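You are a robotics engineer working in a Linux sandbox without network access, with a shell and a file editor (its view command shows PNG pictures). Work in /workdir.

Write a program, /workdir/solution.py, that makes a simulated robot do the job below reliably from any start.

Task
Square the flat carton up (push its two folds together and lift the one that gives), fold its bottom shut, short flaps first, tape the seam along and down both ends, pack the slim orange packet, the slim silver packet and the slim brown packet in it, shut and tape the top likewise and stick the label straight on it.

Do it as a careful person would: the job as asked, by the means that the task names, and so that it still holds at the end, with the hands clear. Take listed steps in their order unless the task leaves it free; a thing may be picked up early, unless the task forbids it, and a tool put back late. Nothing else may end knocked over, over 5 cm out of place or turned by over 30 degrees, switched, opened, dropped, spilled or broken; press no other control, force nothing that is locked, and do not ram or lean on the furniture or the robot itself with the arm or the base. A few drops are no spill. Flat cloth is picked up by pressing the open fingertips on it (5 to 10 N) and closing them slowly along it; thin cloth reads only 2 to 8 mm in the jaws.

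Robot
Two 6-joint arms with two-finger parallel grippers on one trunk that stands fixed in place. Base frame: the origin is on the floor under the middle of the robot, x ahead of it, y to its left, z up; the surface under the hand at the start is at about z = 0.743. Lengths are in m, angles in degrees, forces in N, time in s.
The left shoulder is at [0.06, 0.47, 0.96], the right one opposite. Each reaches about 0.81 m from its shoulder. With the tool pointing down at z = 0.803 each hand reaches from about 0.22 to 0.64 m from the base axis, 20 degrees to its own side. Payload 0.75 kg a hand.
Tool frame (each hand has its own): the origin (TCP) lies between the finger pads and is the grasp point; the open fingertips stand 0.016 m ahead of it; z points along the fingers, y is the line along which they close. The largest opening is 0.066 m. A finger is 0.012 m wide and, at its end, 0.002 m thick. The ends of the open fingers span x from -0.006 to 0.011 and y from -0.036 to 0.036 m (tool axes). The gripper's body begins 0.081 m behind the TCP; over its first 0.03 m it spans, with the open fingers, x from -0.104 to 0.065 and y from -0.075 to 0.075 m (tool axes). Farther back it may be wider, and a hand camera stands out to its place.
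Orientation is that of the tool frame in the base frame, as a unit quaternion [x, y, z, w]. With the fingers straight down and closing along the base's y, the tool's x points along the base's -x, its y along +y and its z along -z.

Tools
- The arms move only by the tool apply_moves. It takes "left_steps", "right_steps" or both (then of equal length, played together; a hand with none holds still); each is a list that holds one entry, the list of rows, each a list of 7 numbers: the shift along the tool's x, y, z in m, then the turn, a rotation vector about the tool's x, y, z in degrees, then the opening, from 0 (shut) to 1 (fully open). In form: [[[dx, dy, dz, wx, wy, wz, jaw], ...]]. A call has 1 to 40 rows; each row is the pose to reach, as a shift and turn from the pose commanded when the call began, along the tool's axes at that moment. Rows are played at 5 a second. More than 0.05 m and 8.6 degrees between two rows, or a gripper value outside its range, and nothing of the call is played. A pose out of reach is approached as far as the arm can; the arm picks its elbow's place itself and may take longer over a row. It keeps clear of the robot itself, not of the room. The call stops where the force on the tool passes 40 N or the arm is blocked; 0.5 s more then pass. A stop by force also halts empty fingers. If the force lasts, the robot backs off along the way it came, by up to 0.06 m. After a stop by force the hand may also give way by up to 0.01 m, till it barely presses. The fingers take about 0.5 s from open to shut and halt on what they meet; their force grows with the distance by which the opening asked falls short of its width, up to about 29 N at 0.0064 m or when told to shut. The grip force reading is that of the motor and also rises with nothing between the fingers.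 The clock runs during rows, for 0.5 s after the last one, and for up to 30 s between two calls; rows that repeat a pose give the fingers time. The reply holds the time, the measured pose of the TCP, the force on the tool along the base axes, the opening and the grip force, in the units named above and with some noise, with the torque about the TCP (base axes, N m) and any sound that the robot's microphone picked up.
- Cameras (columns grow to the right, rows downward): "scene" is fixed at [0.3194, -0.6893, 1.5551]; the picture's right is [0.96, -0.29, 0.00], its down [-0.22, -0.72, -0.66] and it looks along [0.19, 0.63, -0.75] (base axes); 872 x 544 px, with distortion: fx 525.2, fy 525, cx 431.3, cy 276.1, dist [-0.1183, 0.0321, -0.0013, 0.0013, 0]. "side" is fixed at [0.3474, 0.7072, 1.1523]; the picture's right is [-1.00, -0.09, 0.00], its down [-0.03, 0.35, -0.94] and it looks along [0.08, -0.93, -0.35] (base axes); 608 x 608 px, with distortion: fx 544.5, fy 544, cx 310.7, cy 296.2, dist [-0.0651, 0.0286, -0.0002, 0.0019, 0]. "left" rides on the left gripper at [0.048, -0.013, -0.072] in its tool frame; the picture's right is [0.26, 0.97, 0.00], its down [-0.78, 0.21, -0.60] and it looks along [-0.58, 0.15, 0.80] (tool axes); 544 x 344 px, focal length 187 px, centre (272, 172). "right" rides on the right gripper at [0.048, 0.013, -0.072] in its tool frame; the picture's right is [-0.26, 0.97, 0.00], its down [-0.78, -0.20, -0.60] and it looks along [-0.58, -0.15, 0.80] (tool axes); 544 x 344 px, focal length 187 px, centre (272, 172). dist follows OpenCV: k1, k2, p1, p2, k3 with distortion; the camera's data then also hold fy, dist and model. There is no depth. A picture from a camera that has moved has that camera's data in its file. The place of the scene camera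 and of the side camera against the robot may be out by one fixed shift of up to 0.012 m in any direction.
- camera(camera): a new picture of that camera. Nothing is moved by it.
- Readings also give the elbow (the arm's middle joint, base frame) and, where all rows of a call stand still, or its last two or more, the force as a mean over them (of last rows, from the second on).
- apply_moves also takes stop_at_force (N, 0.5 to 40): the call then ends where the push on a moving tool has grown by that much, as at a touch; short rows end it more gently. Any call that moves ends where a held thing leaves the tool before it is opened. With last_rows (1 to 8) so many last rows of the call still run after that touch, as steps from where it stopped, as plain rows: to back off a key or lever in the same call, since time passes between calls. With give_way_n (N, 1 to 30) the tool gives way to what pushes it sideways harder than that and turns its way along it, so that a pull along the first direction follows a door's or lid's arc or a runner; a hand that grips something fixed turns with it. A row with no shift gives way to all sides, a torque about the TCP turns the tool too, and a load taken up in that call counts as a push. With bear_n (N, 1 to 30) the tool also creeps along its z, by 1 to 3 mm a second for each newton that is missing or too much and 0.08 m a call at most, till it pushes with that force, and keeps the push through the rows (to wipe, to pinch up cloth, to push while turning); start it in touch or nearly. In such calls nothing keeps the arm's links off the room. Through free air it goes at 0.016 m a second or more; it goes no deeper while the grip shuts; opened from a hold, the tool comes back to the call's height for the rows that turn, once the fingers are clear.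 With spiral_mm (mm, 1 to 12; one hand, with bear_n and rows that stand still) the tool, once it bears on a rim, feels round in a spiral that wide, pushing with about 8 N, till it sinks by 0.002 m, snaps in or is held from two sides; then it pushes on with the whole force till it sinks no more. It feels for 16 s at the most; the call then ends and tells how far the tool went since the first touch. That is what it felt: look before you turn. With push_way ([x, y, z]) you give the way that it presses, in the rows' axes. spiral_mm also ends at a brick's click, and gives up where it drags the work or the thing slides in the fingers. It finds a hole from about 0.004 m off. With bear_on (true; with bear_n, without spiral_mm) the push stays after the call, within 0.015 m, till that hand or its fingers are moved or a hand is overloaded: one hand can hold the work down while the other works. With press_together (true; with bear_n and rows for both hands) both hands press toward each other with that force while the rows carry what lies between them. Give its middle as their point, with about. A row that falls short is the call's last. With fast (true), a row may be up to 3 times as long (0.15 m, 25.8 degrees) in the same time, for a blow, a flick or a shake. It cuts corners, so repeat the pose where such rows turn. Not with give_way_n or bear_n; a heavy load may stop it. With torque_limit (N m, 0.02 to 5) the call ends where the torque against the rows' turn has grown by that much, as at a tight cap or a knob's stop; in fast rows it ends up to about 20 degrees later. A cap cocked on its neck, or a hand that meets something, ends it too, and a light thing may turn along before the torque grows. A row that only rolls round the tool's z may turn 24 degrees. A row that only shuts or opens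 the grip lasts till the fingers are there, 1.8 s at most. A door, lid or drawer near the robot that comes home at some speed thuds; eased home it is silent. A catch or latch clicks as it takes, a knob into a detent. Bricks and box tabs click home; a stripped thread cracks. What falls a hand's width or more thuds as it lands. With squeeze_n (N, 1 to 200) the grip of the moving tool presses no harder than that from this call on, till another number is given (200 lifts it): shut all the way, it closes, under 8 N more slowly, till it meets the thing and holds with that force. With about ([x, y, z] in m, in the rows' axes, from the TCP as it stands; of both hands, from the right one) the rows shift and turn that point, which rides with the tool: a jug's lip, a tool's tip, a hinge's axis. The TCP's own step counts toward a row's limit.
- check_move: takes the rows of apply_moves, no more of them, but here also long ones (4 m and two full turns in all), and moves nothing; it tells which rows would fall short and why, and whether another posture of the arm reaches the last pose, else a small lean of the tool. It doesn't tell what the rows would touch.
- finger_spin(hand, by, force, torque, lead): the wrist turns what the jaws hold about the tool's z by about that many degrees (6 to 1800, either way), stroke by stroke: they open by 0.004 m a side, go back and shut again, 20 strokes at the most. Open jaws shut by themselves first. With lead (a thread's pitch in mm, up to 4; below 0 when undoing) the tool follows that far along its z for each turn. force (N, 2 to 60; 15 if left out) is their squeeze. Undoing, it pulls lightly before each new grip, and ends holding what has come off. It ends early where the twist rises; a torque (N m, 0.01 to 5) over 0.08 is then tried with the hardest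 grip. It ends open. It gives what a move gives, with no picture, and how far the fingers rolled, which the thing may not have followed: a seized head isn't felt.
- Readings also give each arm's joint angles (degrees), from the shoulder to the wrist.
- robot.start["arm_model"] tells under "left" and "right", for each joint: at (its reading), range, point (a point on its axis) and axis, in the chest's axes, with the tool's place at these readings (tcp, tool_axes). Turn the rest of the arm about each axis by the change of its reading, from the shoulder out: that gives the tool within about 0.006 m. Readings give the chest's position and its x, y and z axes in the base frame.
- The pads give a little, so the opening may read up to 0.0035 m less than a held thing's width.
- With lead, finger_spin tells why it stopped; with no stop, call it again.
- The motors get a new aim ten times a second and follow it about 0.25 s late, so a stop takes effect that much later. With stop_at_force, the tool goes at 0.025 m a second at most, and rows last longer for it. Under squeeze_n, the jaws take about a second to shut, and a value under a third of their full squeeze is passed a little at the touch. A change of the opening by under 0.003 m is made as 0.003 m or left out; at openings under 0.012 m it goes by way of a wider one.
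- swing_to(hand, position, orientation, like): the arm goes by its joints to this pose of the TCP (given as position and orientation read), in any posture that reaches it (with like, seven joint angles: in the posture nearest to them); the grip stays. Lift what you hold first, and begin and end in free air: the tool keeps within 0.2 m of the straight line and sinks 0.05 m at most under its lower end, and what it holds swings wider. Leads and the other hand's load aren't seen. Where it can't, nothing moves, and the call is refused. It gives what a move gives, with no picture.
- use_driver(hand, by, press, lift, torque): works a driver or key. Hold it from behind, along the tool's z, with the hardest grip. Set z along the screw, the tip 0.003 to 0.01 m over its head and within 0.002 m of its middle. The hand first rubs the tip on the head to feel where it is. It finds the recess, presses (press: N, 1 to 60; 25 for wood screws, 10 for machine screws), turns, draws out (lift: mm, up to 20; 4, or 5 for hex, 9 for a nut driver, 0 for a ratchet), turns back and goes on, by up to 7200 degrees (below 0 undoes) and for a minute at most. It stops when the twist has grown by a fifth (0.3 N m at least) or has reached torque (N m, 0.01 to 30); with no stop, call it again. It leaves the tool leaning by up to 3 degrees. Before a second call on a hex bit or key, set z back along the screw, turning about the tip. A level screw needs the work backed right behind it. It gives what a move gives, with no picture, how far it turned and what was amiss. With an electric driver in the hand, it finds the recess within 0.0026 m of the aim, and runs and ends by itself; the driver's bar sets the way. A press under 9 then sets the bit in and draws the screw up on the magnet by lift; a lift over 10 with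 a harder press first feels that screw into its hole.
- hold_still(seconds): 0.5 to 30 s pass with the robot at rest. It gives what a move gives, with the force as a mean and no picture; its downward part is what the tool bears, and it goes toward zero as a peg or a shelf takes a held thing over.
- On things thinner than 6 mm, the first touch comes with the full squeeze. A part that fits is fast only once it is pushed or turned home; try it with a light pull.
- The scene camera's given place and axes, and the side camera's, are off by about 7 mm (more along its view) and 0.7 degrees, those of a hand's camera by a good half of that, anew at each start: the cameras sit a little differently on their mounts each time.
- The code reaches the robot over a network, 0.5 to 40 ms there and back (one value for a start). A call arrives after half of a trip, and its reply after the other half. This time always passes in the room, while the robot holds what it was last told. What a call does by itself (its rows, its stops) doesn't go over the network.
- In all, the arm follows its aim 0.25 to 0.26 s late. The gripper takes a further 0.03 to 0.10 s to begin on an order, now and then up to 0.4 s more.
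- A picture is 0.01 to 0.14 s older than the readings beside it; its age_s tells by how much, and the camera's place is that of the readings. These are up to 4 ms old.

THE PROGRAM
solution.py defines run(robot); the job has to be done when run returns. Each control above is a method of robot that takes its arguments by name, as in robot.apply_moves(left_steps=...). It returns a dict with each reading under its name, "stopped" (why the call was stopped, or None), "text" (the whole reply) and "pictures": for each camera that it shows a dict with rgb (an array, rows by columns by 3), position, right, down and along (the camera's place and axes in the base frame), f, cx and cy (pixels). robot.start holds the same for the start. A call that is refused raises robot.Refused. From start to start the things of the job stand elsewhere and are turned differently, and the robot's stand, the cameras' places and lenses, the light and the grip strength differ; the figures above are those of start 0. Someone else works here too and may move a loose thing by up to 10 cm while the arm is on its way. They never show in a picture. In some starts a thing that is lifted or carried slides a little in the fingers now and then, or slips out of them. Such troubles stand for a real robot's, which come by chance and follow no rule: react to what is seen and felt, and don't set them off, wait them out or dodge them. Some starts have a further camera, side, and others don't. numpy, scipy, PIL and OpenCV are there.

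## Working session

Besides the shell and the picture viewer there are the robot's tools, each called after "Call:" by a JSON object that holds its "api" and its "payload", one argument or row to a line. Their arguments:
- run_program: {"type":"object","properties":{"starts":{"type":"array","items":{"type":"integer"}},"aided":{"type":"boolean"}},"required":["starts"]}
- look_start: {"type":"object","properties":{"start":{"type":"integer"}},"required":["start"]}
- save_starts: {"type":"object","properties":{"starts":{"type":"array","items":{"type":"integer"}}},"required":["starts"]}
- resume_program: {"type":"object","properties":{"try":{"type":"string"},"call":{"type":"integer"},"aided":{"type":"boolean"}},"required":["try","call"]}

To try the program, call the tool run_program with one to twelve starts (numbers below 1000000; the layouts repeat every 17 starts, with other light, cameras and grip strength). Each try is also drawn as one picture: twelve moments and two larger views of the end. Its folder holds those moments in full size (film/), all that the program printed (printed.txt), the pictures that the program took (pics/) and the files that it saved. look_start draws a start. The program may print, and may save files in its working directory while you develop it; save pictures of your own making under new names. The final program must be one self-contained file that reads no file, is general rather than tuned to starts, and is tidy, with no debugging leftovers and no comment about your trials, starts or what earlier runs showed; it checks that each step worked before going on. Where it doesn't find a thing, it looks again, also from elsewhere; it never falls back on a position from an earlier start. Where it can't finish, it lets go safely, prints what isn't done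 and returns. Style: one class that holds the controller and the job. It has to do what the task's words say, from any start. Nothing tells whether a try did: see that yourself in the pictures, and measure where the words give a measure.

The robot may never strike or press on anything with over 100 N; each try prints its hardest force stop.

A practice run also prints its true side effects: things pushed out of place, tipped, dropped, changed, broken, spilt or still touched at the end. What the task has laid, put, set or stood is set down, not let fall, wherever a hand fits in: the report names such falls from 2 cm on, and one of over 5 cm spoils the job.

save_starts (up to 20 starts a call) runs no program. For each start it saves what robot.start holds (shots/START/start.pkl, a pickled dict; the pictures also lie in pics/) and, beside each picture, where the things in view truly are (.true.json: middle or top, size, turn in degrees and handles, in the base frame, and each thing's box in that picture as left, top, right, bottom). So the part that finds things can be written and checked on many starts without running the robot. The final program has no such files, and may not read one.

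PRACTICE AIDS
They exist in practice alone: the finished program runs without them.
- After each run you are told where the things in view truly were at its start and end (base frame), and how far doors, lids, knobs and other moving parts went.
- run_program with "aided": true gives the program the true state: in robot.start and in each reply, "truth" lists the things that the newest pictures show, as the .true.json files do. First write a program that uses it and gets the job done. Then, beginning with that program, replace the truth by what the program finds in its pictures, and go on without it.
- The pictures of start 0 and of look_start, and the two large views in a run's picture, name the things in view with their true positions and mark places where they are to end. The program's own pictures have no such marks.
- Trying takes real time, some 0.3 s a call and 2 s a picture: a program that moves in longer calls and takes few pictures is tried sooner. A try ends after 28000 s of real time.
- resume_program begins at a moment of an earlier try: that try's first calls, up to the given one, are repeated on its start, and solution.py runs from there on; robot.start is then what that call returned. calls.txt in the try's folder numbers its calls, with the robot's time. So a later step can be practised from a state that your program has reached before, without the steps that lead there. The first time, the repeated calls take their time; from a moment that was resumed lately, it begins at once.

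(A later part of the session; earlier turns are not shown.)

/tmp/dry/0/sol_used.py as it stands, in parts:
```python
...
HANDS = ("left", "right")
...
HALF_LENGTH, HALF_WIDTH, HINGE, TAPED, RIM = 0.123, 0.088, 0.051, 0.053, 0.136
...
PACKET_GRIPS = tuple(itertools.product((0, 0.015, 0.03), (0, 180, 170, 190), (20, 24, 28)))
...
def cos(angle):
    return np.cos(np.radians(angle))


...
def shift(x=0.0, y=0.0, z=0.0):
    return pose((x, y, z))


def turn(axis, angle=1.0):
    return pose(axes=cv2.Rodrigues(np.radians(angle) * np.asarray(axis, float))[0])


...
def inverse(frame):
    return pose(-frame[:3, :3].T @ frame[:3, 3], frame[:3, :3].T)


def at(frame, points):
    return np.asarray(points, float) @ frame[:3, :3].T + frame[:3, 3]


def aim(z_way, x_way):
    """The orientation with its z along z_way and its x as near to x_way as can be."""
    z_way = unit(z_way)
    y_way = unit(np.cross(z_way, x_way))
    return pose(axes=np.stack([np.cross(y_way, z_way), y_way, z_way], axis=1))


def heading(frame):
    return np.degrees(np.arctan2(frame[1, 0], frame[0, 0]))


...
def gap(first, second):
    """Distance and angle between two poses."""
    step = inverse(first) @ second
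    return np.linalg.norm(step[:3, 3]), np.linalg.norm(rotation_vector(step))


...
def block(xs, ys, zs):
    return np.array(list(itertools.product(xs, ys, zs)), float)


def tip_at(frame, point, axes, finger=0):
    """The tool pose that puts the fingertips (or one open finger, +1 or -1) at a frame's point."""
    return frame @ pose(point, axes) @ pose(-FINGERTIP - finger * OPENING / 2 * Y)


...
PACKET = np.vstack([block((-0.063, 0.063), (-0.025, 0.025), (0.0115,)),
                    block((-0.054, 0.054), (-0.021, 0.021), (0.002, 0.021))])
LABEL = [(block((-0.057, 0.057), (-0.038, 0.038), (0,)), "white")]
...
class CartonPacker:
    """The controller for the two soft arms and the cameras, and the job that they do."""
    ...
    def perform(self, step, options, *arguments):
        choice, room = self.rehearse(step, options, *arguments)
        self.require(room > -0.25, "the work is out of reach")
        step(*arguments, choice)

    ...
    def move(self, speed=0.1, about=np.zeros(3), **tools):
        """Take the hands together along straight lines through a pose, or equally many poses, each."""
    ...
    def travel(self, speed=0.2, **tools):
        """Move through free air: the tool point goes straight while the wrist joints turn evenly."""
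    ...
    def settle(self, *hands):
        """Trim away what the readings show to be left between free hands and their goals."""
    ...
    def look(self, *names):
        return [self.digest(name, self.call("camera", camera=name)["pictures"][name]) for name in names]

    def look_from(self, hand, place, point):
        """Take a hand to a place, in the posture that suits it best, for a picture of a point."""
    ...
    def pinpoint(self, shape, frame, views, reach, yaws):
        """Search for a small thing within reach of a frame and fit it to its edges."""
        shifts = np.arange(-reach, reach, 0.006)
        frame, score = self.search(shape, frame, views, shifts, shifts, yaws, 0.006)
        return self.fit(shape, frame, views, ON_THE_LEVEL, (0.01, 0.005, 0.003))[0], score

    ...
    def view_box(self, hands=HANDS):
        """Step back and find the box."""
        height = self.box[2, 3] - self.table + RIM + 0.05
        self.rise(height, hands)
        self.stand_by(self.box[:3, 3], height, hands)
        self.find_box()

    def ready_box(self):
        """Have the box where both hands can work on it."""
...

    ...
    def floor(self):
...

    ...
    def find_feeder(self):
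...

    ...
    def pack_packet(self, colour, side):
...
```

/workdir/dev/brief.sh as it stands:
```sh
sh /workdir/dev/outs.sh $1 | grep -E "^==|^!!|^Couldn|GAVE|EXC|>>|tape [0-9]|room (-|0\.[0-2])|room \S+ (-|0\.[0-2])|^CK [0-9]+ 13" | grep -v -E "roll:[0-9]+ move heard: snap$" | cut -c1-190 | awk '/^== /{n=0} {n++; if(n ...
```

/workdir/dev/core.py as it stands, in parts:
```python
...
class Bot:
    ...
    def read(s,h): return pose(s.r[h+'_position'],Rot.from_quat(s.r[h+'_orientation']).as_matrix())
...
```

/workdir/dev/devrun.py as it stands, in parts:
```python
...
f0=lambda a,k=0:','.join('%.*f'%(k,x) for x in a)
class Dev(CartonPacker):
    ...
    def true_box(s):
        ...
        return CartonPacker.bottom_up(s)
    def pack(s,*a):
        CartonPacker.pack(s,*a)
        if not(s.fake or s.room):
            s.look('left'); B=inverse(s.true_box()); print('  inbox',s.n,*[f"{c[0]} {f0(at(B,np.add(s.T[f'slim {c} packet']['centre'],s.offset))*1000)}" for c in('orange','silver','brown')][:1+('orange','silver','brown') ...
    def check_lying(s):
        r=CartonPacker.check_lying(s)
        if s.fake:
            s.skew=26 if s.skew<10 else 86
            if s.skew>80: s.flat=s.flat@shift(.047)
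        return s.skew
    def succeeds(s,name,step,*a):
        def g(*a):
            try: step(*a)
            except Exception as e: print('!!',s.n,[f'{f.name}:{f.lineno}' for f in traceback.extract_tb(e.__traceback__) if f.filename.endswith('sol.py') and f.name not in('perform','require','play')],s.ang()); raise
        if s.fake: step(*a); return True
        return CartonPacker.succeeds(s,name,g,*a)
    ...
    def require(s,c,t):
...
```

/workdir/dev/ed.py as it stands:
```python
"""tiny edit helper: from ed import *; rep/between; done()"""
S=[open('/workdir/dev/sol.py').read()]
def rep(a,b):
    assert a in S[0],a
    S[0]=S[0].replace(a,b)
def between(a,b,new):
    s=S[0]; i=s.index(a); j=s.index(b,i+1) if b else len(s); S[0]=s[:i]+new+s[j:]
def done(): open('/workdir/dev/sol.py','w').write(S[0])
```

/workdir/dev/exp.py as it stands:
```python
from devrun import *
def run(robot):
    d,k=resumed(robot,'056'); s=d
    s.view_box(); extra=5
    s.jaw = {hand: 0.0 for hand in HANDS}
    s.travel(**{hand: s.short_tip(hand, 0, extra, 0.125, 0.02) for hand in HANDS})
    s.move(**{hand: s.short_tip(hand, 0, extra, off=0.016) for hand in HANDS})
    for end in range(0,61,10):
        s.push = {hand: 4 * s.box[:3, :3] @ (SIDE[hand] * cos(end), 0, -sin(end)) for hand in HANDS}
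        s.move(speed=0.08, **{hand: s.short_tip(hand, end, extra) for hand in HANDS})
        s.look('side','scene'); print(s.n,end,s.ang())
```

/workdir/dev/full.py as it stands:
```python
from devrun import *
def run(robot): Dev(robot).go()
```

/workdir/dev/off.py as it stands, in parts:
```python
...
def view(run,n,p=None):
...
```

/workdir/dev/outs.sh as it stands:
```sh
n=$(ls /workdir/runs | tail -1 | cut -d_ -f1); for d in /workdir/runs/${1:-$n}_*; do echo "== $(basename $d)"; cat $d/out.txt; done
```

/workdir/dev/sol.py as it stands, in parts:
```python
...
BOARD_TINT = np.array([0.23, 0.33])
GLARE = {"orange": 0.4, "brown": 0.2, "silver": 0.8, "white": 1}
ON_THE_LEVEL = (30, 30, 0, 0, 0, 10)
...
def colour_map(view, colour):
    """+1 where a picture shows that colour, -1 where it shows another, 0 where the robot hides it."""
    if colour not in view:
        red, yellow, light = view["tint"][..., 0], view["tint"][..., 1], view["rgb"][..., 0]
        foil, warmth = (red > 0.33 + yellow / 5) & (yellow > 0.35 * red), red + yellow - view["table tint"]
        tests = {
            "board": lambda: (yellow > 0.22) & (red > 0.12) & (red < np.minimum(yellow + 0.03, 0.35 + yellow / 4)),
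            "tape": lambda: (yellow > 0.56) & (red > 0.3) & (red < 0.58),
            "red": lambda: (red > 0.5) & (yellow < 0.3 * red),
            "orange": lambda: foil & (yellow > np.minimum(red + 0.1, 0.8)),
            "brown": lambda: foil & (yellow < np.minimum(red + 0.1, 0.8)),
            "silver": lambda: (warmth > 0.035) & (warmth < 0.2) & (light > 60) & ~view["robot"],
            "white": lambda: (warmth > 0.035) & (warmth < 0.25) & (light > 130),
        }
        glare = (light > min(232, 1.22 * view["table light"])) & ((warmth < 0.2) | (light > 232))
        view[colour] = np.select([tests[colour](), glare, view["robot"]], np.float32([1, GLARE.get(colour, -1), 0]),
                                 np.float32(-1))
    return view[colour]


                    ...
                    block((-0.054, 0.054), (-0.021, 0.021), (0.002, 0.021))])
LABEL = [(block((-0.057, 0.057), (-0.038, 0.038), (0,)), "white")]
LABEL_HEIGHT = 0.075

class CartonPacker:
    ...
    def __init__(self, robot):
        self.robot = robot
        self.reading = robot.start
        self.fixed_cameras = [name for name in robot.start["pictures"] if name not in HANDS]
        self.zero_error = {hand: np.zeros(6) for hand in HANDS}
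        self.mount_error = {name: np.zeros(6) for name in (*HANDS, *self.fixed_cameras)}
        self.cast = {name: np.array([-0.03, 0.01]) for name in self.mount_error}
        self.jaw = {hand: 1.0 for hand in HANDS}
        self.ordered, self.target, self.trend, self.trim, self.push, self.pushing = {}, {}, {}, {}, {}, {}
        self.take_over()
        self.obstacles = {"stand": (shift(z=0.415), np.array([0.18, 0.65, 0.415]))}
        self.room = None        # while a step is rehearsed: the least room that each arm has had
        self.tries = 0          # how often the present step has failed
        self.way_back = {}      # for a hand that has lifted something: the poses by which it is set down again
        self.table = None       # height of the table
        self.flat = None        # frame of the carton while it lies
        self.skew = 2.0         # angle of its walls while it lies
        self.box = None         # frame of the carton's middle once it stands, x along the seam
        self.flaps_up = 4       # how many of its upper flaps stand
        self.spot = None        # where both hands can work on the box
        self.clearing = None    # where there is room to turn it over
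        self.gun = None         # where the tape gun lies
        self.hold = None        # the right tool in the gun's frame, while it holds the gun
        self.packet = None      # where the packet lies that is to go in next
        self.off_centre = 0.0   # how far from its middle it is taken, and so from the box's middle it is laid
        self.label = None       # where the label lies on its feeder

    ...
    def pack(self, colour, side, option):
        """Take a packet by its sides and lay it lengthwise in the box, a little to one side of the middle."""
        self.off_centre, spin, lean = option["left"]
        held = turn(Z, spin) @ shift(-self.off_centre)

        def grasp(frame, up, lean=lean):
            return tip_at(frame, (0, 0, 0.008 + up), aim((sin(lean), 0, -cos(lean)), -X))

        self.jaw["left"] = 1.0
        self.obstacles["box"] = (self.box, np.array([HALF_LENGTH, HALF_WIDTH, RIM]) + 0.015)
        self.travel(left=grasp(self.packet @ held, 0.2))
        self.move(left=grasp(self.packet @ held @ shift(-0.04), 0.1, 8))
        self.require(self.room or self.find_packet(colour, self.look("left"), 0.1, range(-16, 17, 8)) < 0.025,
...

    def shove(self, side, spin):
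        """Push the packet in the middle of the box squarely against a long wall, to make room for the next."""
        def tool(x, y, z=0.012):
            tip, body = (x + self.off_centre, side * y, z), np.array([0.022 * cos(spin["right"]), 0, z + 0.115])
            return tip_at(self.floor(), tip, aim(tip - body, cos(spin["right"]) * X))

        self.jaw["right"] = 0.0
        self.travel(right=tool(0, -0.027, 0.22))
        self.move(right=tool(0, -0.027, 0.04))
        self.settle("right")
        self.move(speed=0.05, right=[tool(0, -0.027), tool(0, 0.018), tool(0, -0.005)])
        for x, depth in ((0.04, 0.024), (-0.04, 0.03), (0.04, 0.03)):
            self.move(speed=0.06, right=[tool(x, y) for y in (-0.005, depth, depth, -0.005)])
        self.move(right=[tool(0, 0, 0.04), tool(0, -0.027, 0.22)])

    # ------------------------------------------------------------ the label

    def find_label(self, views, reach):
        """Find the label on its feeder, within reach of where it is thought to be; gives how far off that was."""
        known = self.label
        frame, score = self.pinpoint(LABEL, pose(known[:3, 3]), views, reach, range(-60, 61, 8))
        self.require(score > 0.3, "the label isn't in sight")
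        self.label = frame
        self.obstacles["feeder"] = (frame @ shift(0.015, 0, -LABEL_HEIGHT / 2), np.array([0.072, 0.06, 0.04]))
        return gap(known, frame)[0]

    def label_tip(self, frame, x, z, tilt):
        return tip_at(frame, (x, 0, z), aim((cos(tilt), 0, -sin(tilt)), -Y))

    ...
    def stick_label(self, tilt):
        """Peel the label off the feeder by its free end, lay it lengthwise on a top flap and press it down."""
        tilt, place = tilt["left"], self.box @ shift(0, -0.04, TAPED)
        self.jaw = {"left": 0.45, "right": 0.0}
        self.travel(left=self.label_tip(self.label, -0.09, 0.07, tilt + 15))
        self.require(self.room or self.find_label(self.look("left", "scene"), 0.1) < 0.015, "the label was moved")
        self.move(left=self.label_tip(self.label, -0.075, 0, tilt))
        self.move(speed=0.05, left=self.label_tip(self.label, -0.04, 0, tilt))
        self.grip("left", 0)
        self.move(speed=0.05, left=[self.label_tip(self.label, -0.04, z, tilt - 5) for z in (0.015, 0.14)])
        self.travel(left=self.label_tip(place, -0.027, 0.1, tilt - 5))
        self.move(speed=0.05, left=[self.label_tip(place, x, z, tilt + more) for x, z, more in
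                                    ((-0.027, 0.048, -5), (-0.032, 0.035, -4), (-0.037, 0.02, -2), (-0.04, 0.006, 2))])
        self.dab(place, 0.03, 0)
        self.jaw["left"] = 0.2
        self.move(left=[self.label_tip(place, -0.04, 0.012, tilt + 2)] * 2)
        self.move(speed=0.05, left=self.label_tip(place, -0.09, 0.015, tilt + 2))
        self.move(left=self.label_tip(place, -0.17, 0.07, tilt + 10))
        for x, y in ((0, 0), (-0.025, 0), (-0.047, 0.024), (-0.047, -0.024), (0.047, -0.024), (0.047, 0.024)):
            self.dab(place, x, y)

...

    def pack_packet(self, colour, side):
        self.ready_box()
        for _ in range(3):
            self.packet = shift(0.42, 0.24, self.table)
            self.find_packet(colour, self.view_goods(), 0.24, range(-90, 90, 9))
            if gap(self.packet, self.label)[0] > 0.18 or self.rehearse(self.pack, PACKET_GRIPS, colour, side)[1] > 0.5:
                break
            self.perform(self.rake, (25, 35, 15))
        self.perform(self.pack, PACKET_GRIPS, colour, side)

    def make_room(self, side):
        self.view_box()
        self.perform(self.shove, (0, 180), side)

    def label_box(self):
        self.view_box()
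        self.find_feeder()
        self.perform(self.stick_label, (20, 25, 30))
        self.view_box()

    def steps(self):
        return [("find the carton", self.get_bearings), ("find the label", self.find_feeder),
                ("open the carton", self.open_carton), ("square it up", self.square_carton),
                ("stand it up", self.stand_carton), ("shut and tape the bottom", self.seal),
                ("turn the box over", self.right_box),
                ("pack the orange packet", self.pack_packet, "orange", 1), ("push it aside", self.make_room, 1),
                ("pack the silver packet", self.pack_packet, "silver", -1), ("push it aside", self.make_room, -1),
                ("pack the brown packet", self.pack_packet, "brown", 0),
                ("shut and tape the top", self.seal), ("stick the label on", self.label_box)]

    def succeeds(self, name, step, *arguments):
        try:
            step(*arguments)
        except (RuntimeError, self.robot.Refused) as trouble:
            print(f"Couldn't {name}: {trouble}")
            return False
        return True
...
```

View /workdir/v/m.png

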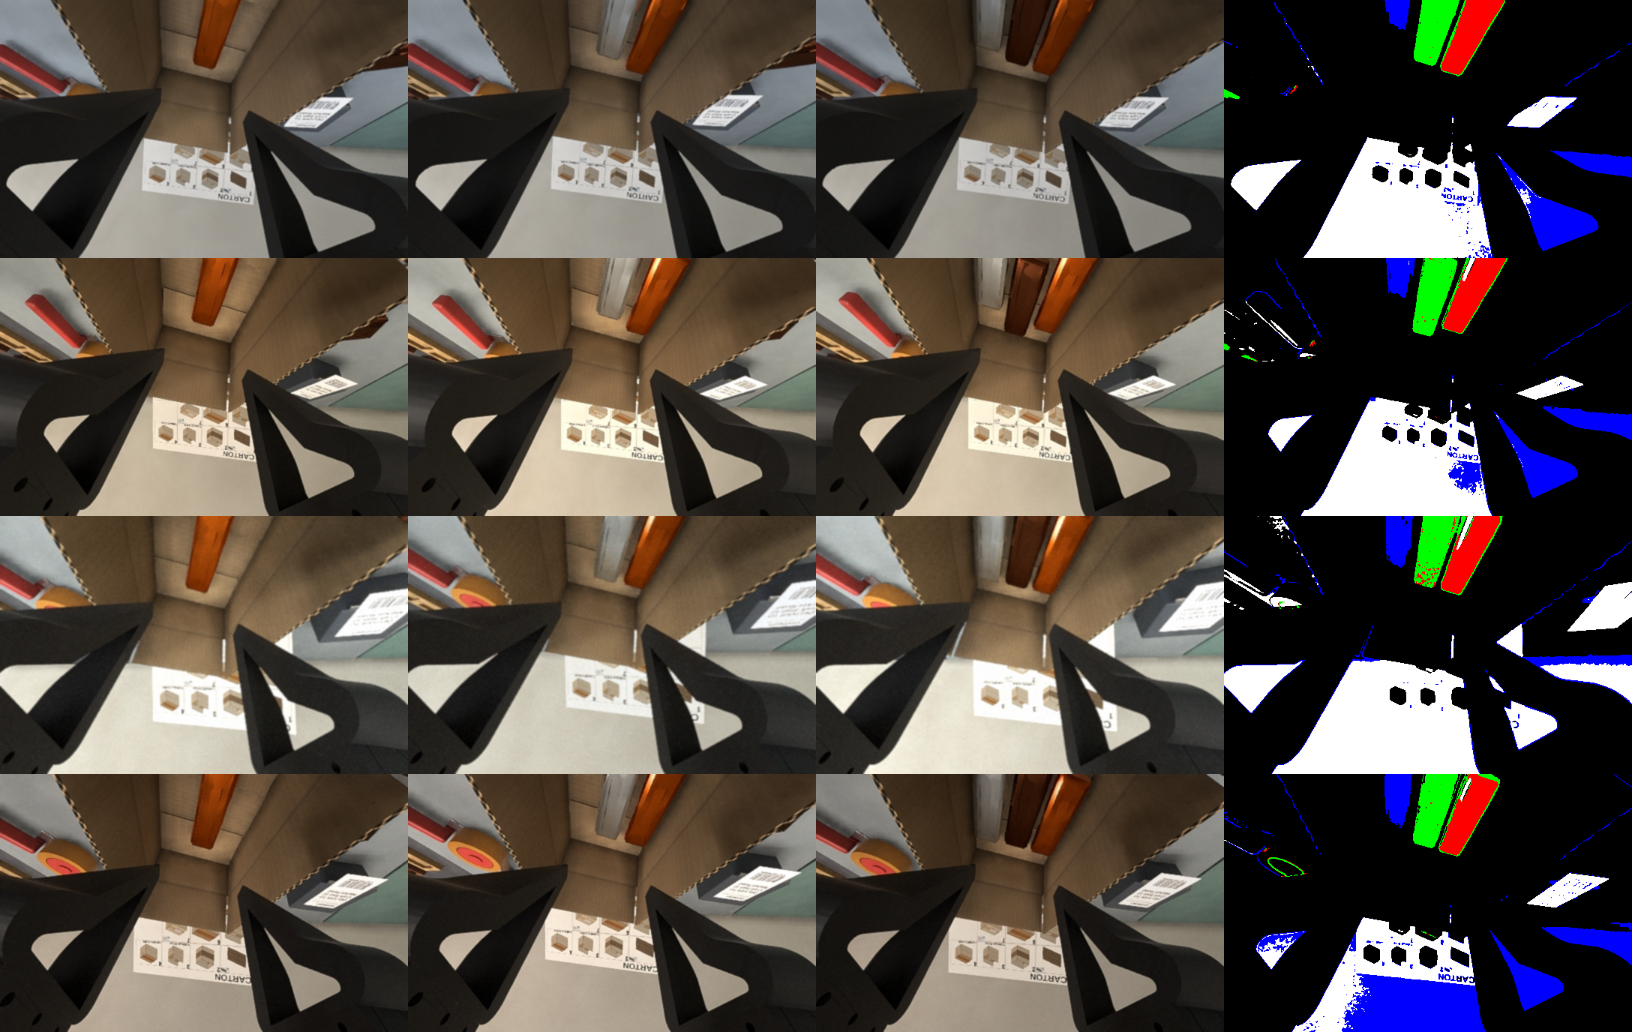

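```bash
cd /workdir/dev; python - <<'E'
from ed import *
rep('''            "white": lambda: (warmth > 0.035) & (warmth < 0.25) & (light > 130),
''','''            "white": lambda: (warmth > 0.035) & (warmth < 0.25) & (light > 130),
            "pale": lambda: (warmth < 0.42) & ~view["robot"],
''')
rep('"silver": 0.8, "white": 1}','"silver": 0.8, "white": 1, "pale": 0.5}')
rep('''        self.off_centre, spin, lean = option["left"]
        held = turn(Z, spin) @ shift(-self.off_centre)
''','''        off_centre, spin, lean = option["left"]
        held = turn(Z, spin) @ shift(-off_centre)
''')
rep('''        self.off_centre = 0.0   # how far from its middle it is taken, and so from the box's middle it is laid
''','')
rep('# where the packet lies that is to go in next','# where the packet lies that is being packed')
between('''    def shove(self''','''    # ------------------------------------------------------------ the label''','''    def find_packed(self, colour):
        """Look into the box; gives whether the packet is in it."""
        self.view_box()
        views = self.look_from("right", at(self.box, (-0.01, -0.02, 0.17)), self.floor()[:3, 3])
        shape = [(PACKET, "pale" if colour == "silver" else colour)]
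        self.packet, score = self.pinpoint(shape, self.floor(), views, 0.066, range(-90, 90, 9))
        return score > 0.4

    def shove(self, side, spin):
        """Push the packet in the middle of the box squarely against a long wall, to make room for the next."""
        along, across, _ = at(inverse(self.box), self.packet[:3, 3])
        behind = np.clip(side * across - 0.032, -0.07, 0)

        def tool(x, y, z=0.012):
            tip, body = (along + x, side * y, z), np.array([0.022 * cos(spin["right"]), 0, z + 0.115])
            return tip_at(self.floor(), tip, aim(tip - body, cos(spin["right"]) * X))

        self.jaw["right"] = 0.0
        self.travel(right=tool(0, behind, 0.22))
        self.move(right=tool(0, behind, 0.04))
        self.settle("right")
        self.move(speed=0.05, right=[tool(0, behind), tool(0, 0.018), tool(0, -0.005)])
        for x, depth in ((0.04, 0.024), (-0.04, 0.03), (0.04, 0.03)):
            self.move(speed=0.06, right=[tool(x, y) for y in (-0.005, depth, depth, -0.005)])
        self.move(right=[tool(0, 0, 0.04), tool(0, 0, 0.22)])

''')
rep('''    def label_tip(self''','''    def is_labelled(self):
        """Step back and see whether the label lies straight on the box."""
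        self.view_box()
        label, score = self.pinpoint([(LABEL, "pale")], self.box @ LABEL_PLACE, self.look(*HANDS, "scene"), 0.04,
                                     range(-30, 31, 6))
        return score > 0.4 and gap(label, self.box)[1] < 8

    def label_tip(self''')
rep('LABEL = [(block((-0.057, 0.057), (-0.038, 0.038), (0,)), "white")]\nLABEL_HEIGHT = 0.075','LABEL = block((-0.057, 0.057), (-0.038, 0.038), (0,))\nLABEL_HEIGHT = 0.075\nLABEL_PLACE = shift(0, -0.04, TAPED)')
rep('self.pinpoint(LABEL, pose','self.pinpoint([(LABEL, "white")], pose')
rep('self.box @ shift(0, -0.04, TAPED)','self.box @ LABEL_PLACE')
rep('''    def pack_packet(self, colour, side):
        self.ready_box()
''','''    def pack_packet(self, colour, side):
        if self.tries and self.find_packed(colour):
            return
        self.ready_box()
''')
between('''        self.perform(self.pack, PACKET_GRIPS, colour, side)
''','''    def succeeds''','''        self.perform(self.pack, PACKET_GRIPS, colour, side)
        self.require(self.find_packed(colour), f"the {colour} packet isn't in the box")

    def make_room(self, colour, side):
        self.require(not self.tries or self.find_packed(colour), f"the {colour} packet isn't in sight")
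        self.perform(self.shove, (0, 180), side)
        self.require(self.find_packed(colour) and side * at(inverse(self.box), self.packet[:3, 3])[1] > 0.048,
                     f"the {colour} packet doesn't lie along the wall")

    def label_box(self):
        if not self.is_labelled():
            self.find_feeder()
            self.perform(self.stick_label, (20, 25, 30))
            self.require(self.is_labelled(), "the label isn't straight on the box")

    def steps(self):
        return [("find the carton", self.get_bearings), ("find the label", self.find_feeder),
                ("open the carton", self.open_carton), ("square it up", self.square_carton),
                ("stand it up", self.stand_carton), ("shut and tape the bottom", self.seal),
                ("turn the box over", self.right_box),
                ("pack the orange packet", self.pack_packet, "orange", 1),
                ("push it aside", self.make_room, "orange", 1),
                ("pack the silver packet", self.pack_packet, "silver", -1),
                ("push it aside", self.make_room, "silver", -1),
                ("pack the brown packet", self.pack_packet, "brown", 0),
                ("shut and tape the top", self.seal), ("stick the label on", self.label_box)]

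''')
done()
s=open('devrun.py').read()
i=s.index('    def pack(s,*a):'); j=s.index('    def check_lying')
s=s[:i]+'''    def find_packed(s,c):
        if s.fake: s.pinpoint=lambda *a:(s.floor()@shift(0,.05*(1 if c=='orange' else -1)),1)
        s.best=-1; r=CartonPacker.find_packed(s,c); B=inverse(s.true_box()); t=s.T[f'slim {c} packet']
        print('  inbox',s.n,c,'score %.2f'%s.best,'seen',f0(at(inverse(s.box),s.packet[:3,3])[:2]*1000),'true',f0(at(B,np.add(t['centre'],s.offset))*1000),'%.0f'%((t['yaw']-heading(s.box)+90)%180-90)); return r
    def is_labelled(s):
        if s.fake: s.view_box(); s.asked=getattr(s,'asked',0)+1; return s.asked>1
        r=CartonPacker.is_labelled(s); t=s.T['label']; print('  labelled',s.n,r,'score %.2f'%s.scores[-1],'true',f0(at(inverse(s.true_box()),np.add(t['centre'],s.offset))*1000),'%.0f'%((t['yaw']-heading(s.true_box()))%180-90)); return r
'''+s[j:]
open('devrun.py','w').write(s)
E
sed -i 's/|tape \[0-9\]|/|labelled [0-9]+ True|/; s/heard: snap\$/heard: snap(, rip)?$/' brief.sh; cat brief.sh | cut -c1-250; cp full.py exp.py; OMP_NUM_THREADS=1 python dry.py 4 3| cut -c1-200
```

```text
sh /workdir/dev/outs.sh $1 | grep -E "^==|^!!|^Couldn|GAVE|EXC|>>|labelled [0-9]+ True|room (-|0\.[0-2])|room \S+ (-|0\.[0-2])|^CK [0-9]+ 13" | grep -v -E "roll:[0-9]+ move heard: snap(, rip)?$" | cut -c1-190 | awk '/^== /{n=0} {n++; if(n<'${2:-16}')
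4 | ok | 839; 3 | ok | 855 | pack brown 0 [(0.03, 0, 28), (0, 0, 20)] l@1179 obst room -0.6 1.0

open_carton r finger-gun 1308 - 4:2
open_up r finger-gun 800 - 4:2
seal r finger-handle 1334 - 4:-7 3:-10
set_down r finger-handle 550 - 4:-4 3:-4
```

Call:
{"api": "run_program", "payload": {
  "starts": [0,12,15,6],
  "aided": true
}}

```text
start 0: the program ran to its end; ended at 640 s after 452 calls; force stops 0; side effects: none; picture: runs/059_start0/film.png
truly, at the start (base frame, m): flat carton middle [0.492, -0.134, 0.744], turned -95.0 degrees; slim orange packet middle [0.389, 0.081, 0.754], turned -105.0 degrees; flat carton inside top [0.447, -0.13, 0.831], turned -95.0 degrees; slim silver packet middle [0.479, 0.113, 0.754], turned -95.0 degrees; slim brown packet middle [0.564, 0.106, 0.754], turned -97.0 degrees; label middle [0.655, 0.112, 0.818], turned -95.0 degrees; flat carton left bottom flap middle [0.405, -0.091, 0.751], turned to 0.0 degrees (shut 90.0, open 0.0); flat carton front bottom flap middle [0.398, -0.125, 0.744], turned to 0.0 degrees (shut 90.0, open 0.0); flat carton back bottom flap middle [0.383, -0.295, 0.754], turned to 0.0 degrees (shut 90.0, open 0.0); flat carton left wall middle [0.495, -0.099, 0.751], turned to 2.0 degrees (shut 90.0, open 0.0); flat carton right bottom flap middle [0.383, -0.33, 0.747], turned to -0.0 degrees (shut 90.0, open 0.0); flat carton back wall middle [0.476, -0.303, 0.754], turned to 178.0 degrees (shut 90.0, open 0.0); flat carton left top flap middle [0.584, -0.107, 0.751], turned to 0.0 degrees (shut 90.0, open 0.0); flat carton right wall middle [0.473, -0.338, 0.747], turned to 2.0 degrees (shut 90.0, open 0.0); flat carton front top flap middle [0.585, -0.142, 0.744],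 turned to 0.0 degrees (shut 90.0, open 0.0); flat carton back top flap middle [0.57, -0.312, 0.754], turned to 0.0 degrees (shut 90.0, open 0.0)
truly, at the end (base frame, m): flat carton middle [0.454, -0.009, 0.795], turned -25.0 degrees; slim orange packet middle [0.448, -0.093, 0.762], turned -25.0 degrees; flat carton inside top [0.417, -0.087, 0.75], turned -25.0 degrees; slim silver packet middle [0.479, 0.113, 0.754], turned -95.0 degrees; slim brown packet middle [0.564, 0.106, 0.754], turned -97.0 degrees; label middle [0.655, 0.112, 0.818], turned -95.0 degrees; flat carton back top flap middle [0.379, -0.165, 0.889], turned to 0.1 degrees (shut 90.0, open 0.0); flat carton right top flap middle [0.527, -0.139, 0.885], turned to -0.0 degrees (shut 90.0, open 0.0); flat carton back wall middle [0.379, -0.165, 0.795], turned to 89.8 degrees (shut 90.0, open 0.0); flat carton left top flap middle [0.306, -0.035, 0.885], turned to 0.0 degrees (shut 90.0, open 0.0); flat carton front top flap middle [0.454, -0.009, 0.889], turned to 0.1 degrees (shut 90.0, open 0.0); flat carton right wall middle [0.527, -0.139, 0.795], turned to 90.2 degrees (shut 90.0, open 0.0); flat carton back bottom flap middle [0.398, -0.126, 0.745], turned to 90.2 degrees (shut 90.0, open 0.0); flat carton left wall middle [0.306, -0.035, 0.795], turned to 90.2 degrees (shut 90.0, open 0.0); flat carton right bottom flap middle [0.488, -0.12, 0.748], turned to 90.0 degrees (shut 90.0, open 0.0); flat carton left bottom flap middle [0.345, -0.053, 0.748], turned to 90.0 degrees (shut 90.0, open 0.0)
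truly, parts that move: flat carton left bottom flap turns from 90 (shut) to 0 (open) degrees: 0 at the start, 0 to 149.8 on the way, 90 at the end; flat carton front bottom flap turns from 90 (shut) to 0 (open) degrees: 0 at the start, -2.3 to 90.3 on the way, 90.2 at the end; flat carton back bottom flap turns from 90 (shut) to 0 (open) degrees: 0 at the start, -2.8 to 90.3 on the way, 90.2 at the end; flat carton left wall turns from 90 (shut) to 0 (open) degrees: 2 at the start, 2 to 135 on the way, 90.2 at the end; flat carton right bottom flap turns from 90 (shut) to 0 (open) degrees: -0 at the start, -0 to 148.4 on the way, 90 at the end; flat carton back wall turns from 90 (shut) to 0 (open) degrees: 178 at the start, 45 to 178 on the way, 89.8 at the end; flat carton left top flap turns from 90 (shut) to 0 (open) degrees: 0 at the start, 0 to 0 on the way, 0 at the end; flat carton right wall turns from 90 (shut) to 0 (open) degrees: 2 at the start, 2 to 135 on the way, 90.2 at the end

start 12: the program ran to its end; ended at 1023 s after 699 calls; force stops 0; side effects: none; picture: runs/059_start12/film.png
truly, at the start (base frame, m): flat carton middle [0.34, 0.001, 0.746], turned -61.0 degrees; slim orange packet middle [0.266, 0.249, 0.756], turned -81.0 degrees; flat carton inside top [0.301, -0.021, 0.833], turned -61.0 degrees; slim silver packet middle [0.345, 0.26, 0.756], turned -82.0 degrees; slim brown packet middle [0.44, 0.254, 0.756], turned -92.0 degrees; label middle [0.539, 0.266, 0.819], turned -93.0 degrees; flat carton left bottom flap middle [0.244, -0.012, 0.753], turned to 0.0 degrees (shut 90.0, open 0.0); flat carton left wall middle [0.323, 0.032, 0.753], turned to 2.0 degrees (shut 90.0, open 0.0); flat carton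 front bottom flap middle [0.258, -0.045, 0.746], turned to 0.0 degrees (shut 90.0, open 0.0); flat carton left top flap middle [0.401, 0.076, 0.753], turned to 0.0 degrees (shut 90.0, open 0.0); flat carton front top flap middle [0.422, 0.047, 0.746], turned to 0.0 degrees (shut 90.0, open 0.0); flat carton back bottom flap middle [0.341, -0.193, 0.756], turned to 0.0 degrees (shut 90.0, open 0.0); flat carton back wall middle [0.423, -0.147, 0.756], turned to 178.0 degrees (shut 90.0, open 0.0); label feeder middle [0.565, 0.265, 0.782], turned -93.0 degrees; flat carton right bottom flap middle [0.361, -0.222, 0.749], turned to -0.0 degrees (shut 90.0, open 0.0); flat carton right wall middle [0.44, -0.178, 0.749], turned to 2.0 degrees (shut 90.0, open 0.0)
truly, at the end (base frame, m): flat carton middle [0.442, -0.004, 0.797], turned -25.0 degrees; slim orange packet middle [0.441, -0.037, 0.763], turned 156.0 degrees; flat carton inside top [0.405, -0.083, 0.752], turned -25.0 degrees; slim silver packet middle [0.385, -0.137, 0.763], turned -26.0 degrees; slim brown packet middle [0.442, -0.1, 0.763], turned 157.0 degrees; label middle [0.394, -0.116, 0.849], turned -114.0 degrees; flat carton back top flap middle [0.39, -0.124, 0.847], turned to 90.2 degrees (shut 90.0, open 0.0); flat carton back wall middle [0.372, -0.163, 0.797], turned to 91.6 degrees (shut 90.0, open 0.0); flat carton left top flap middle [0.336, -0.049, 0.843], turned to 90.4 degrees (shut 90.0, open 0.0); flat carton front top flap middle [0.423, -0.043, 0.847], turned to 90.2 degrees (shut 90.0, open 0.0); flat carton left wall middle [0.297, -0.032, 0.797], turned to 88.4 degrees (shut 90.0, open 0.0); flat carton right top flap middle [0.477, -0.118, 0.843], turned to 90.0 degrees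 (shut 90.0, open 0.0); label feeder middle [0.565, 0.265, 0.782], turned -93.0 degrees; flat carton right wall middle [0.517, -0.136, 0.797], turned to 88.4 degrees (shut 90.0, open 0.0); flat carton back bottom flap middle [0.39, -0.124, 0.746], turned to 90.0 degrees (shut 90.0, open 0.0); flat carton left bottom flap middle [0.336, -0.049, 0.75], turned to 89.7 degrees (shut 90.0, open 0.0)
truly, parts that move: flat carton left bottom flap turns from 90 (shut) to 0 (open) degrees: 0 at the start, 0 to 154.9 on the way, 89.7 at the end; flat carton left wall turns from 90 (shut) to 0 (open) degrees: 2 at the start, 2 to 135 on the way, 88.4 at the end; flat carton front bottom flap turns from 90 (shut) to 0 (open) degrees: 0 at the start, -0.1 to 90.4 on the way, 90.2 at the end; flat carton left top flap turns from 90 (shut) to 0 (open) degrees: 0 at the start, 0 to 149.1 on the way, 90.4 at the end; flat carton front top flap turns from 90 (shut) to 0 (open) degrees: 0 at the start, -0.2 to 90.3 on the way, 90.2 at the end; flat carton back bottom flap turns from 90 (shut) to 0 (open) degrees: 0 at the start, -1.3 to 90.3 on the way, 90 at the end; flat carton back wall turns from 90 (shut) to 0 (open) degrees: 178 at the start, 45 to 178 on the way, 91.6 at the end; flat carton right bottom flap turns from 90 (shut) to 0 (open) degrees: -0 at the start, -0 to 147.3 on the way, 89.9 at the end

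start 15: the program ran to its end; ended at 822 s after 558 calls; force stops 2, the hardest at 41 N; side effects: none; picture: runs/059_start15/film.png
truly, at the start (base frame, m): flat carton middle [0.436, -0.034, 0.733], turned -89.0 degrees; slim orange packet middle [0.339, 0.336, 0.742], turned 85.0 degrees; flat carton inside top [0.392, -0.034, 0.819], turned -89.0 degrees; slim silver packet middle [0.407, 0.246, 0.742], turned -99.0 degrees; slim brown packet middle [0.504, 0.266, 0.742], turned -106.0 degrees; label middle [0.631, 0.202, 0.806], turned -108.0 degrees; flat carton left bottom flap middle [0.346, 0.0, 0.74], turned to 0.0 degrees (shut 90.0, open 0.0); flat carton front bottom flap middle [0.343, -0.035, 0.733], turned to 0.0 degrees (shut 90.0, open 0.0); flat carton left wall middle [0.436, 0.001, 0.74], turned to 2.0 degrees (shut 90.0, open 0.0); flat carton back bottom flap middle [0.345, -0.205, 0.743], turned to 0.0 degrees (shut 90.0, open 0.0); flat carton right bottom flap middle [0.349, -0.24, 0.736], turned to -0.0 degrees (shut 90.0, open 0.0); flat carton left top flap middle [0.526, 0.002, 0.74], turned to 0.0 degrees (shut 90.0, open 0.0); flat carton back wall middle [0.438, -0.204, 0.743], turned to 178.0 degrees (shut 90.0, open 0.0); flat carton front top flap middle [0.53, -0.033, 0.733], turned to 0.0 degrees (shut 90.0, open 0.0); flat carton right wall middle [0.439, -0.239, 0.736], turned to 2.0 degrees (shut 90.0, open 0.0); flat carton back top flap middle [0.532, -0.203, 0.743], turned to 0.0 degrees (shut 90.0, open 0.0)
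truly, at the end (base frame, m): flat carton middle [0.454, -0.024, 0.783], turned -17.0 degrees; slim orange packet middle [0.337, 0.337, 0.742], turned 86.0 degrees; flat carton inside top [0.428, -0.107, 0.739], turned -17.0 degrees; slim silver packet middle [0.407, 0.246, 0.742], turned -99.0 degrees; slim brown packet middle [0.504, 0.266, 0.742], turned -106.0 degrees; label middle [0.631, 0.202, 0.806], turned -108.0 degrees; flat carton back top flap middle [0.404, -0.191, 0.877], turned to -0.1 degrees (shut 90.0, open 0.0); flat carton left top flap middle [0.312, -0.072, 0.873], turned to -0.0 degrees (shut 90.0, open 0.0); flat carton right top flap middle [0.545, -0.143, 0.873], turned to 0.4 degrees (shut 90.0, open 0.0); flat carton back wall middle [0.404, -0.191, 0.783], turned to 90.6 degrees (shut 90.0, open 0.0); flat carton front top flap middle [0.453, -0.025, 0.877], turned to 1.2 degrees (shut 90.0, open 0.0); flat carton left wall middle [0.312, -0.072, 0.783], turned to 89.4 degrees (shut 90.0, open 0.0); flat carton back bottom flap middle [0.417, -0.149, 0.733], turned to 90.2 degrees (shut 90.0, open 0.0); flat carton right wall middle [0.545, -0.144, 0.783], turned to 89.4 degrees (shut 90.0, open 0.0); red tape gun middle [0.461, -0.437, 0.76], turned 20.0 degrees; flat carton left bottom flap middle [0.354, -0.084, 0.737], turned to 90.0 degrees (shut 90.0, open 0.0)
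truly, parts that move: flat carton left bottom flap turns from 90 (shut) to 0 (open) degrees: 0 at the start, 0 to 153.7 on the way, 90 at the end; flat carton front bottom flap turns from 90 (shut) to 0 (open) degrees: 0 at the start, 0 to 90.5 on the way, 90.3 at the end; flat carton left wall turns from 90 (shut) to 0 (open) degrees: 2 at the start, 2 to 135 on the way, 89.4 at the end; flat carton back bottom flap turns from 90 (shut) to 0 (open) degrees: 0 at the start, -0.2 to 90.5 on the way, 90.2 at the end; flat carton right bottom flap turns from 90 (shut) to 0 (open) degrees: -0 at the start, -0 to 149.1 on the way, 90 at the end; flat carton left top flap turns from 90 (shut) to 0 (open) degrees: 0 at the start, 0 to 0 on the way, -0 at the end; flat carton back wall turns from 90 (shut) to 0 (open) degrees: 178 at the start, 45 to 178 on the way, 90.6 at the end; flat carton front top flap turns from 90 (shut) to 0 (open) degrees: 0 at the start, -0.9 to 3.5 on the way, 1.2 at the end

start 6: the program ran to its end; ended at 1038 s after 697 calls; force stops 1, the hardest at 42 N; side effects: none; picture: runs/059_start6/film.png
truly, at the start (base frame, m): flat carton middle [0.418, -0.152, 0.735], turned -90.0 degrees; slim orange packet middle [0.304, 0.125, 0.744], turned -91.0 degrees; flat carton inside top [0.373, -0.152, 0.821], turned -90.0 degrees; slim silver packet middle [0.389, 0.121, 0.744], turned -93.0 degrees; slim brown packet middle [0.474, 0.117, 0.744], turned -95.0 degrees; label middle [0.565, 0.128, 0.808], turned -93.0 degrees; flat carton left bottom flap middle [0.328, -0.117, 0.742], turned to 0.0 degrees (shut 90.0, open 0.0); flat carton front bottom flap middle [0.324, -0.152, 0.735], turned to 0.0 degrees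 (shut 90.0, open 0.0); flat carton left wall middle [0.418, -0.117, 0.742], turned to 2.0 degrees (shut 90.0, open 0.0); flat carton left top flap middle [0.508, -0.117, 0.742], turned to 0.0 degrees (shut 90.0, open 0.0); flat carton back bottom flap middle [0.323, -0.322, 0.744], turned to 0.0 degrees (shut 90.0, open 0.0); flat carton front top flap middle [0.511, -0.153, 0.735], turned to 0.0 degrees (shut 90.0, open 0.0); flat carton back wall middle [0.417, -0.322, 0.744], turned to 178.0 degrees (shut 90.0, open 0.0); flat carton right bottom flap middle [0.327, -0.357, 0.738], turned to -0.0 degrees (shut 90.0, open 0.0); label feeder middle [0.591, 0.127, 0.77], turned -93.0 degrees; flat carton right wall middle [0.417, -0.357, 0.738], turned to 2.0 degrees (shut 90.0, open 0.0)
truly, at the end (base frame, m): flat carton middle [0.455, -0.018, 0.785], turned -27.0 degrees; slim orange packet middle [0.451, -0.049, 0.752], turned -26.0 degrees; flat carton inside top [0.417, -0.096, 0.741], turned -27.0 degrees; slim silver packet middle [0.393, -0.15, 0.752], turned -27.0 degrees; slim brown packet middle [0.423, -0.102, 0.752], turned -26.0 degrees; label middle [0.402, -0.132, 0.838], turned -117.0 degrees; flat carton back top flap middle [0.399, -0.136, 0.836], turned to 90.2 degrees (shut 90.0, open 0.0); flat carton back wall middle [0.38, -0.175, 0.785], turned to 91.0 degrees (shut 90.0, open 0.0); flat carton left top flap middle [0.348, -0.061, 0.832], turned to 90.3 degrees (shut 90.0, open 0.0); flat carton front top flap middle [0.436, -0.057, 0.836], turned to 90.2 degrees (shut 90.0, open 0.0); flat carton left wall middle [0.309, -0.042, 0.785], turned to 89.0 degrees (shut 90.0, open 0.0); flat carton right top flap middle [0.488, -0.132,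 0.832], turned to 90.0 degrees (shut 90.0, open 0.0); label feeder middle [0.591, 0.127, 0.77], turned -93.0 degrees; flat carton back bottom flap middle [0.399, -0.136, 0.735], turned to 90.0 degrees (shut 90.0, open 0.0); flat carton right wall middle [0.527, -0.151, 0.785], turned to 89.0 degrees (shut 90.0, open 0.0); flat carton left bottom flap middle [0.348, -0.061, 0.738], turned to 89.7 degrees (shut 90.0, open 0.0)
truly, parts that move: flat carton left bottom flap turns from 90 (shut) to 0 (open) degrees: 0 at the start, 0 to 155.4 on the way, 89.7 at the end; flat carton front bottom flap turns from 90 (shut) to 0 (open) degrees: 0 at the start, 0 to 90.5 on the way, 90 at the end; flat carton left wall turns from 90 (shut) to 0 (open) degrees: 2 at the start, 2 to 135 on the way, 89 at the end; flat carton left top flap turns from 90 (shut) to 0 (open) degrees: 0 at the start, 0 to 148.9 on the way, 90.3 at the end; flat carton back bottom flap turns from 90 (shut) to 0 (open) degrees: 0 at the start, -0.4 to 90.4 on the way, 90 at the end; flat carton front top flap turns from 90 (shut) to 0 (open) degrees: 0 at the start, -0.1 to 90.3 on the way, 90.2 at the end; flat carton back wall turns from 90 (shut) to 0 (open) degrees: 178 at the start, 45 to 178 on the way, 91 at the end; flat carton right bottom flap turns from 90 (shut) to 0 (open) degrees: -0 at the start, -0 to 148.2 on the way, 89.9 at the end
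```

```bash
cd /workdir/dev; sh brief.sh 059 14; grep -hE "inbox|labelled" ../runs/059_*/out.txt | cut -c9-80
```

```text
== 059_start0
!! 335 ['pack_packet:1355'] c 0.454,-0.009,0.795 y-25 t90 w90 b90,90,90,90 t0,-0,0,0
Couldn't pack the orange packet: the orange packet isn't in the box
!! 363 ['pack_packet:1350', 'find_packet:1161'] c 0.454,-0.009,0.795 y-25 t90 w90 b90,90,90,90 t0,-0,0,0
Couldn't pack the orange packet: the orange packet isn't in sight
!! 391 ['pack_packet:1350', 'find_packet:1161'] c 0.454,-0.009,0.795 y-25 t90 w90 b90,90,90,90 t0,-0,0,0
Couldn't pack the orange packet: the orange packet isn't in sight
!! 419 ['pack_packet:1350', 'find_packet:1161'] c 0.454,-0.009,0.795 y-25 t90 w90 b90,90,90,90 t0,-0,0,0
Couldn't pack the orange packet: the orange packet isn't in sight
!! 447 ['pack_packet:1350', 'find_packet:1161'] c 0.454,-0.009,0.795 y-25 t90 w90 b90,90,90,90 t0,-0,0,0
Couldn't pack the orange packet: the orange packet isn't in sight
GAVE UP 7
== 059_start12
!! 312 ['pack_packet:1350', 'find_packet:1161'] c 0.440,-0.001,0.797 y-25 t90 w88 b90,90,90,90 t0,-0,0,0
Couldn't pack the orange packet: the orange packet isn't in sight
!! 340 ['pack_packet:1350', 'find_packet:1161'] c 0.440,-0.001,0.797 y-25 t90 w88 b90,90,90,90 t0,-0,0,0
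Couldn't pack the orange packet: the orange packet isn't in sight
  labelled 699 True score 0.81 true 4,-35,52 1
CK 699 13:label_box t 1022.8 c 0.442,-0.004,0.797 y-25 t90 w88 b90,90,90,90 t90,90,90,90
== 059_start15
   >> 274 turn_over:922 move stopped in row 17 (right hand): the force on the tool passed its limit at 41 N (the readings are from after the stop); the commanded pose is now the measured one
!! 274 ['right_box:1341', 'turn_over:922', 'move:479'] c 0.503,-0.040,0.867 y171 t90 w89 b93,92,90,90 t0,-0,1,0
Couldn't turn the box over: stopped in row 17 (right hand): the force on the tool passed its limit at 41 N (the readings are from after the stop); the commanded pose is now the measured one
   >> 349 pack:1185 move stopped in row 8 (left hand): the held thing left the tool; the commanded pose is now the measured one
!! 349 ['pack_packet:1354', 'pack:1185', 'move:479'] c 0.462,-0.005,0.783 y-25 t90 w89 b90,90,90,90 t-0,0,1,0
Couldn't pack the orange packet: stopped in row 8 (left hand): the held thing left the tool; the commanded pose is now the measured one
   >> 356 set_down:549 travel stopped in row 15 (left hand): the force on the tool passed its limit at 40 N (the readings are from after the stop); the commanded pose is now the measured one
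!! 356 ['recover:565', 'set_down:549', 'travel:497'] c 0.462,-0.005,0.783 y-25 t90 w89 b90,90,90,90 t-0,0,1,0
Couldn't draw back: stopped in row 15 (left hand): the force on the tool passed its limit at 40 N (the readings are from after the stop); the commanded pose is now the measured one
!! 398 ['pack_packet:1354', 'pack:1190', 'move:477', 'solve:405'] c 0.450,-0.028,0.783 y-16 t90 w89 b90,90,90,90 t-0,0,1,0
Couldn't pack the orange packet: the left hand can't get there
!! 445 ['pack_packet:1350', 'find_packet:1161'] c 0.463,-0.006,0.783 y-26 t90 w89 b90,90,90,90 t-0,0,1,1
== 059_start6
!! 95 ['open_carton:1309'] c 0.410,-0.173,0.735 y-86 t0 w2 b0,-0,0,0 t0,0,-0,0
Couldn't open the carton: the carton stays flat
   >> 296 turn_over:922 move stopped in row 17 (right hand): the force on the tool passed its limit at 42 N (the readings are from after the stop); the commanded pose is now the measured one
!! 296 ['right_box:1341', 'turn_over:922', 'move:479'] c 0.503,-0.102,0.869 y171 t90 w89 b94,92,90,90 t0,0,1,2
Couldn't turn the box over: stopped in row 17 (right hand): the force on the tool passed its limit at 42 N (the readings are from after the stop); the commanded pose is now the measured one
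  > pack brown 0 [(0, 0, 24), (0, 0, 20)] l@1181 obst room -1.5 1.0
  labelled 697 True score 0.76 true 5,-39,52 0
CK 697 13:label_box t 1037.2 c 0.455,-0.018,0.785 y-27 t90 w89 b90,90,90,90 t90,90,90,90
335 orange score 0.86 seen 36,8 true 30,8,-33 0
348 orange score 0.85 seen 37,8 true 30,8,-33 0
376 orange score 0.85 seen 36,8 true 30,8,-33 0
404 orange score 0.85 seen 36,11 true 30,8,-33 0
432 orange score 0.85 seen 36,8 true 30,8,-33 0
325 orange score 0.75 seen -34,-87 true -263,240,-41 -57
353 orange score 0.75 seen -34,-87 true -263,240,-41 -57
397 orange score 0.75 seen 13,5 true 11,4,-34 2
415 orange score 0.74 seen 7,57 true 14,57,-34 1
456 silver score 0.75 seen 9,-2 true 10,-5,-34 1
474 silver score 0.77 seen 6,-60 true 7,-59,-34 -0
516 brown score 0.75 seen 34,1 true 41,-0,-34 2
ed 641 False score -0.22 true -28,368,22 22
ed 699 True score 0.81 true 4,-35,52 1
369 orange score 0.73 seen -31,-88 true -255,343,-42 -68
416 orange score 0.73 seen -47,-81 true -209,405,-42 -79
458 orange score 0.74 seen -31,-88 true -263,339,-42 -68
505 orange score 0.74 seen -40,-84 true -233,382,-42 -74
386 orange score 0.76 seen 4,1 true 7,3,-34 -1
401 orange score 0.78 seen 8,55 true 10,59,-34 -0
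439 silver score 0.82 seen 1,-4 true 4,-3,-34 -1
457 silver score 0.77 seen 2,-60 true 4,-56,-34 -0
512 brown score 0.94 seen -2,-4 true 9,-1,-34 -1
ed 639 False score -0.20 true 31,260,22 23
ed 697 True score 0.76 true 5,-39,52 0
```

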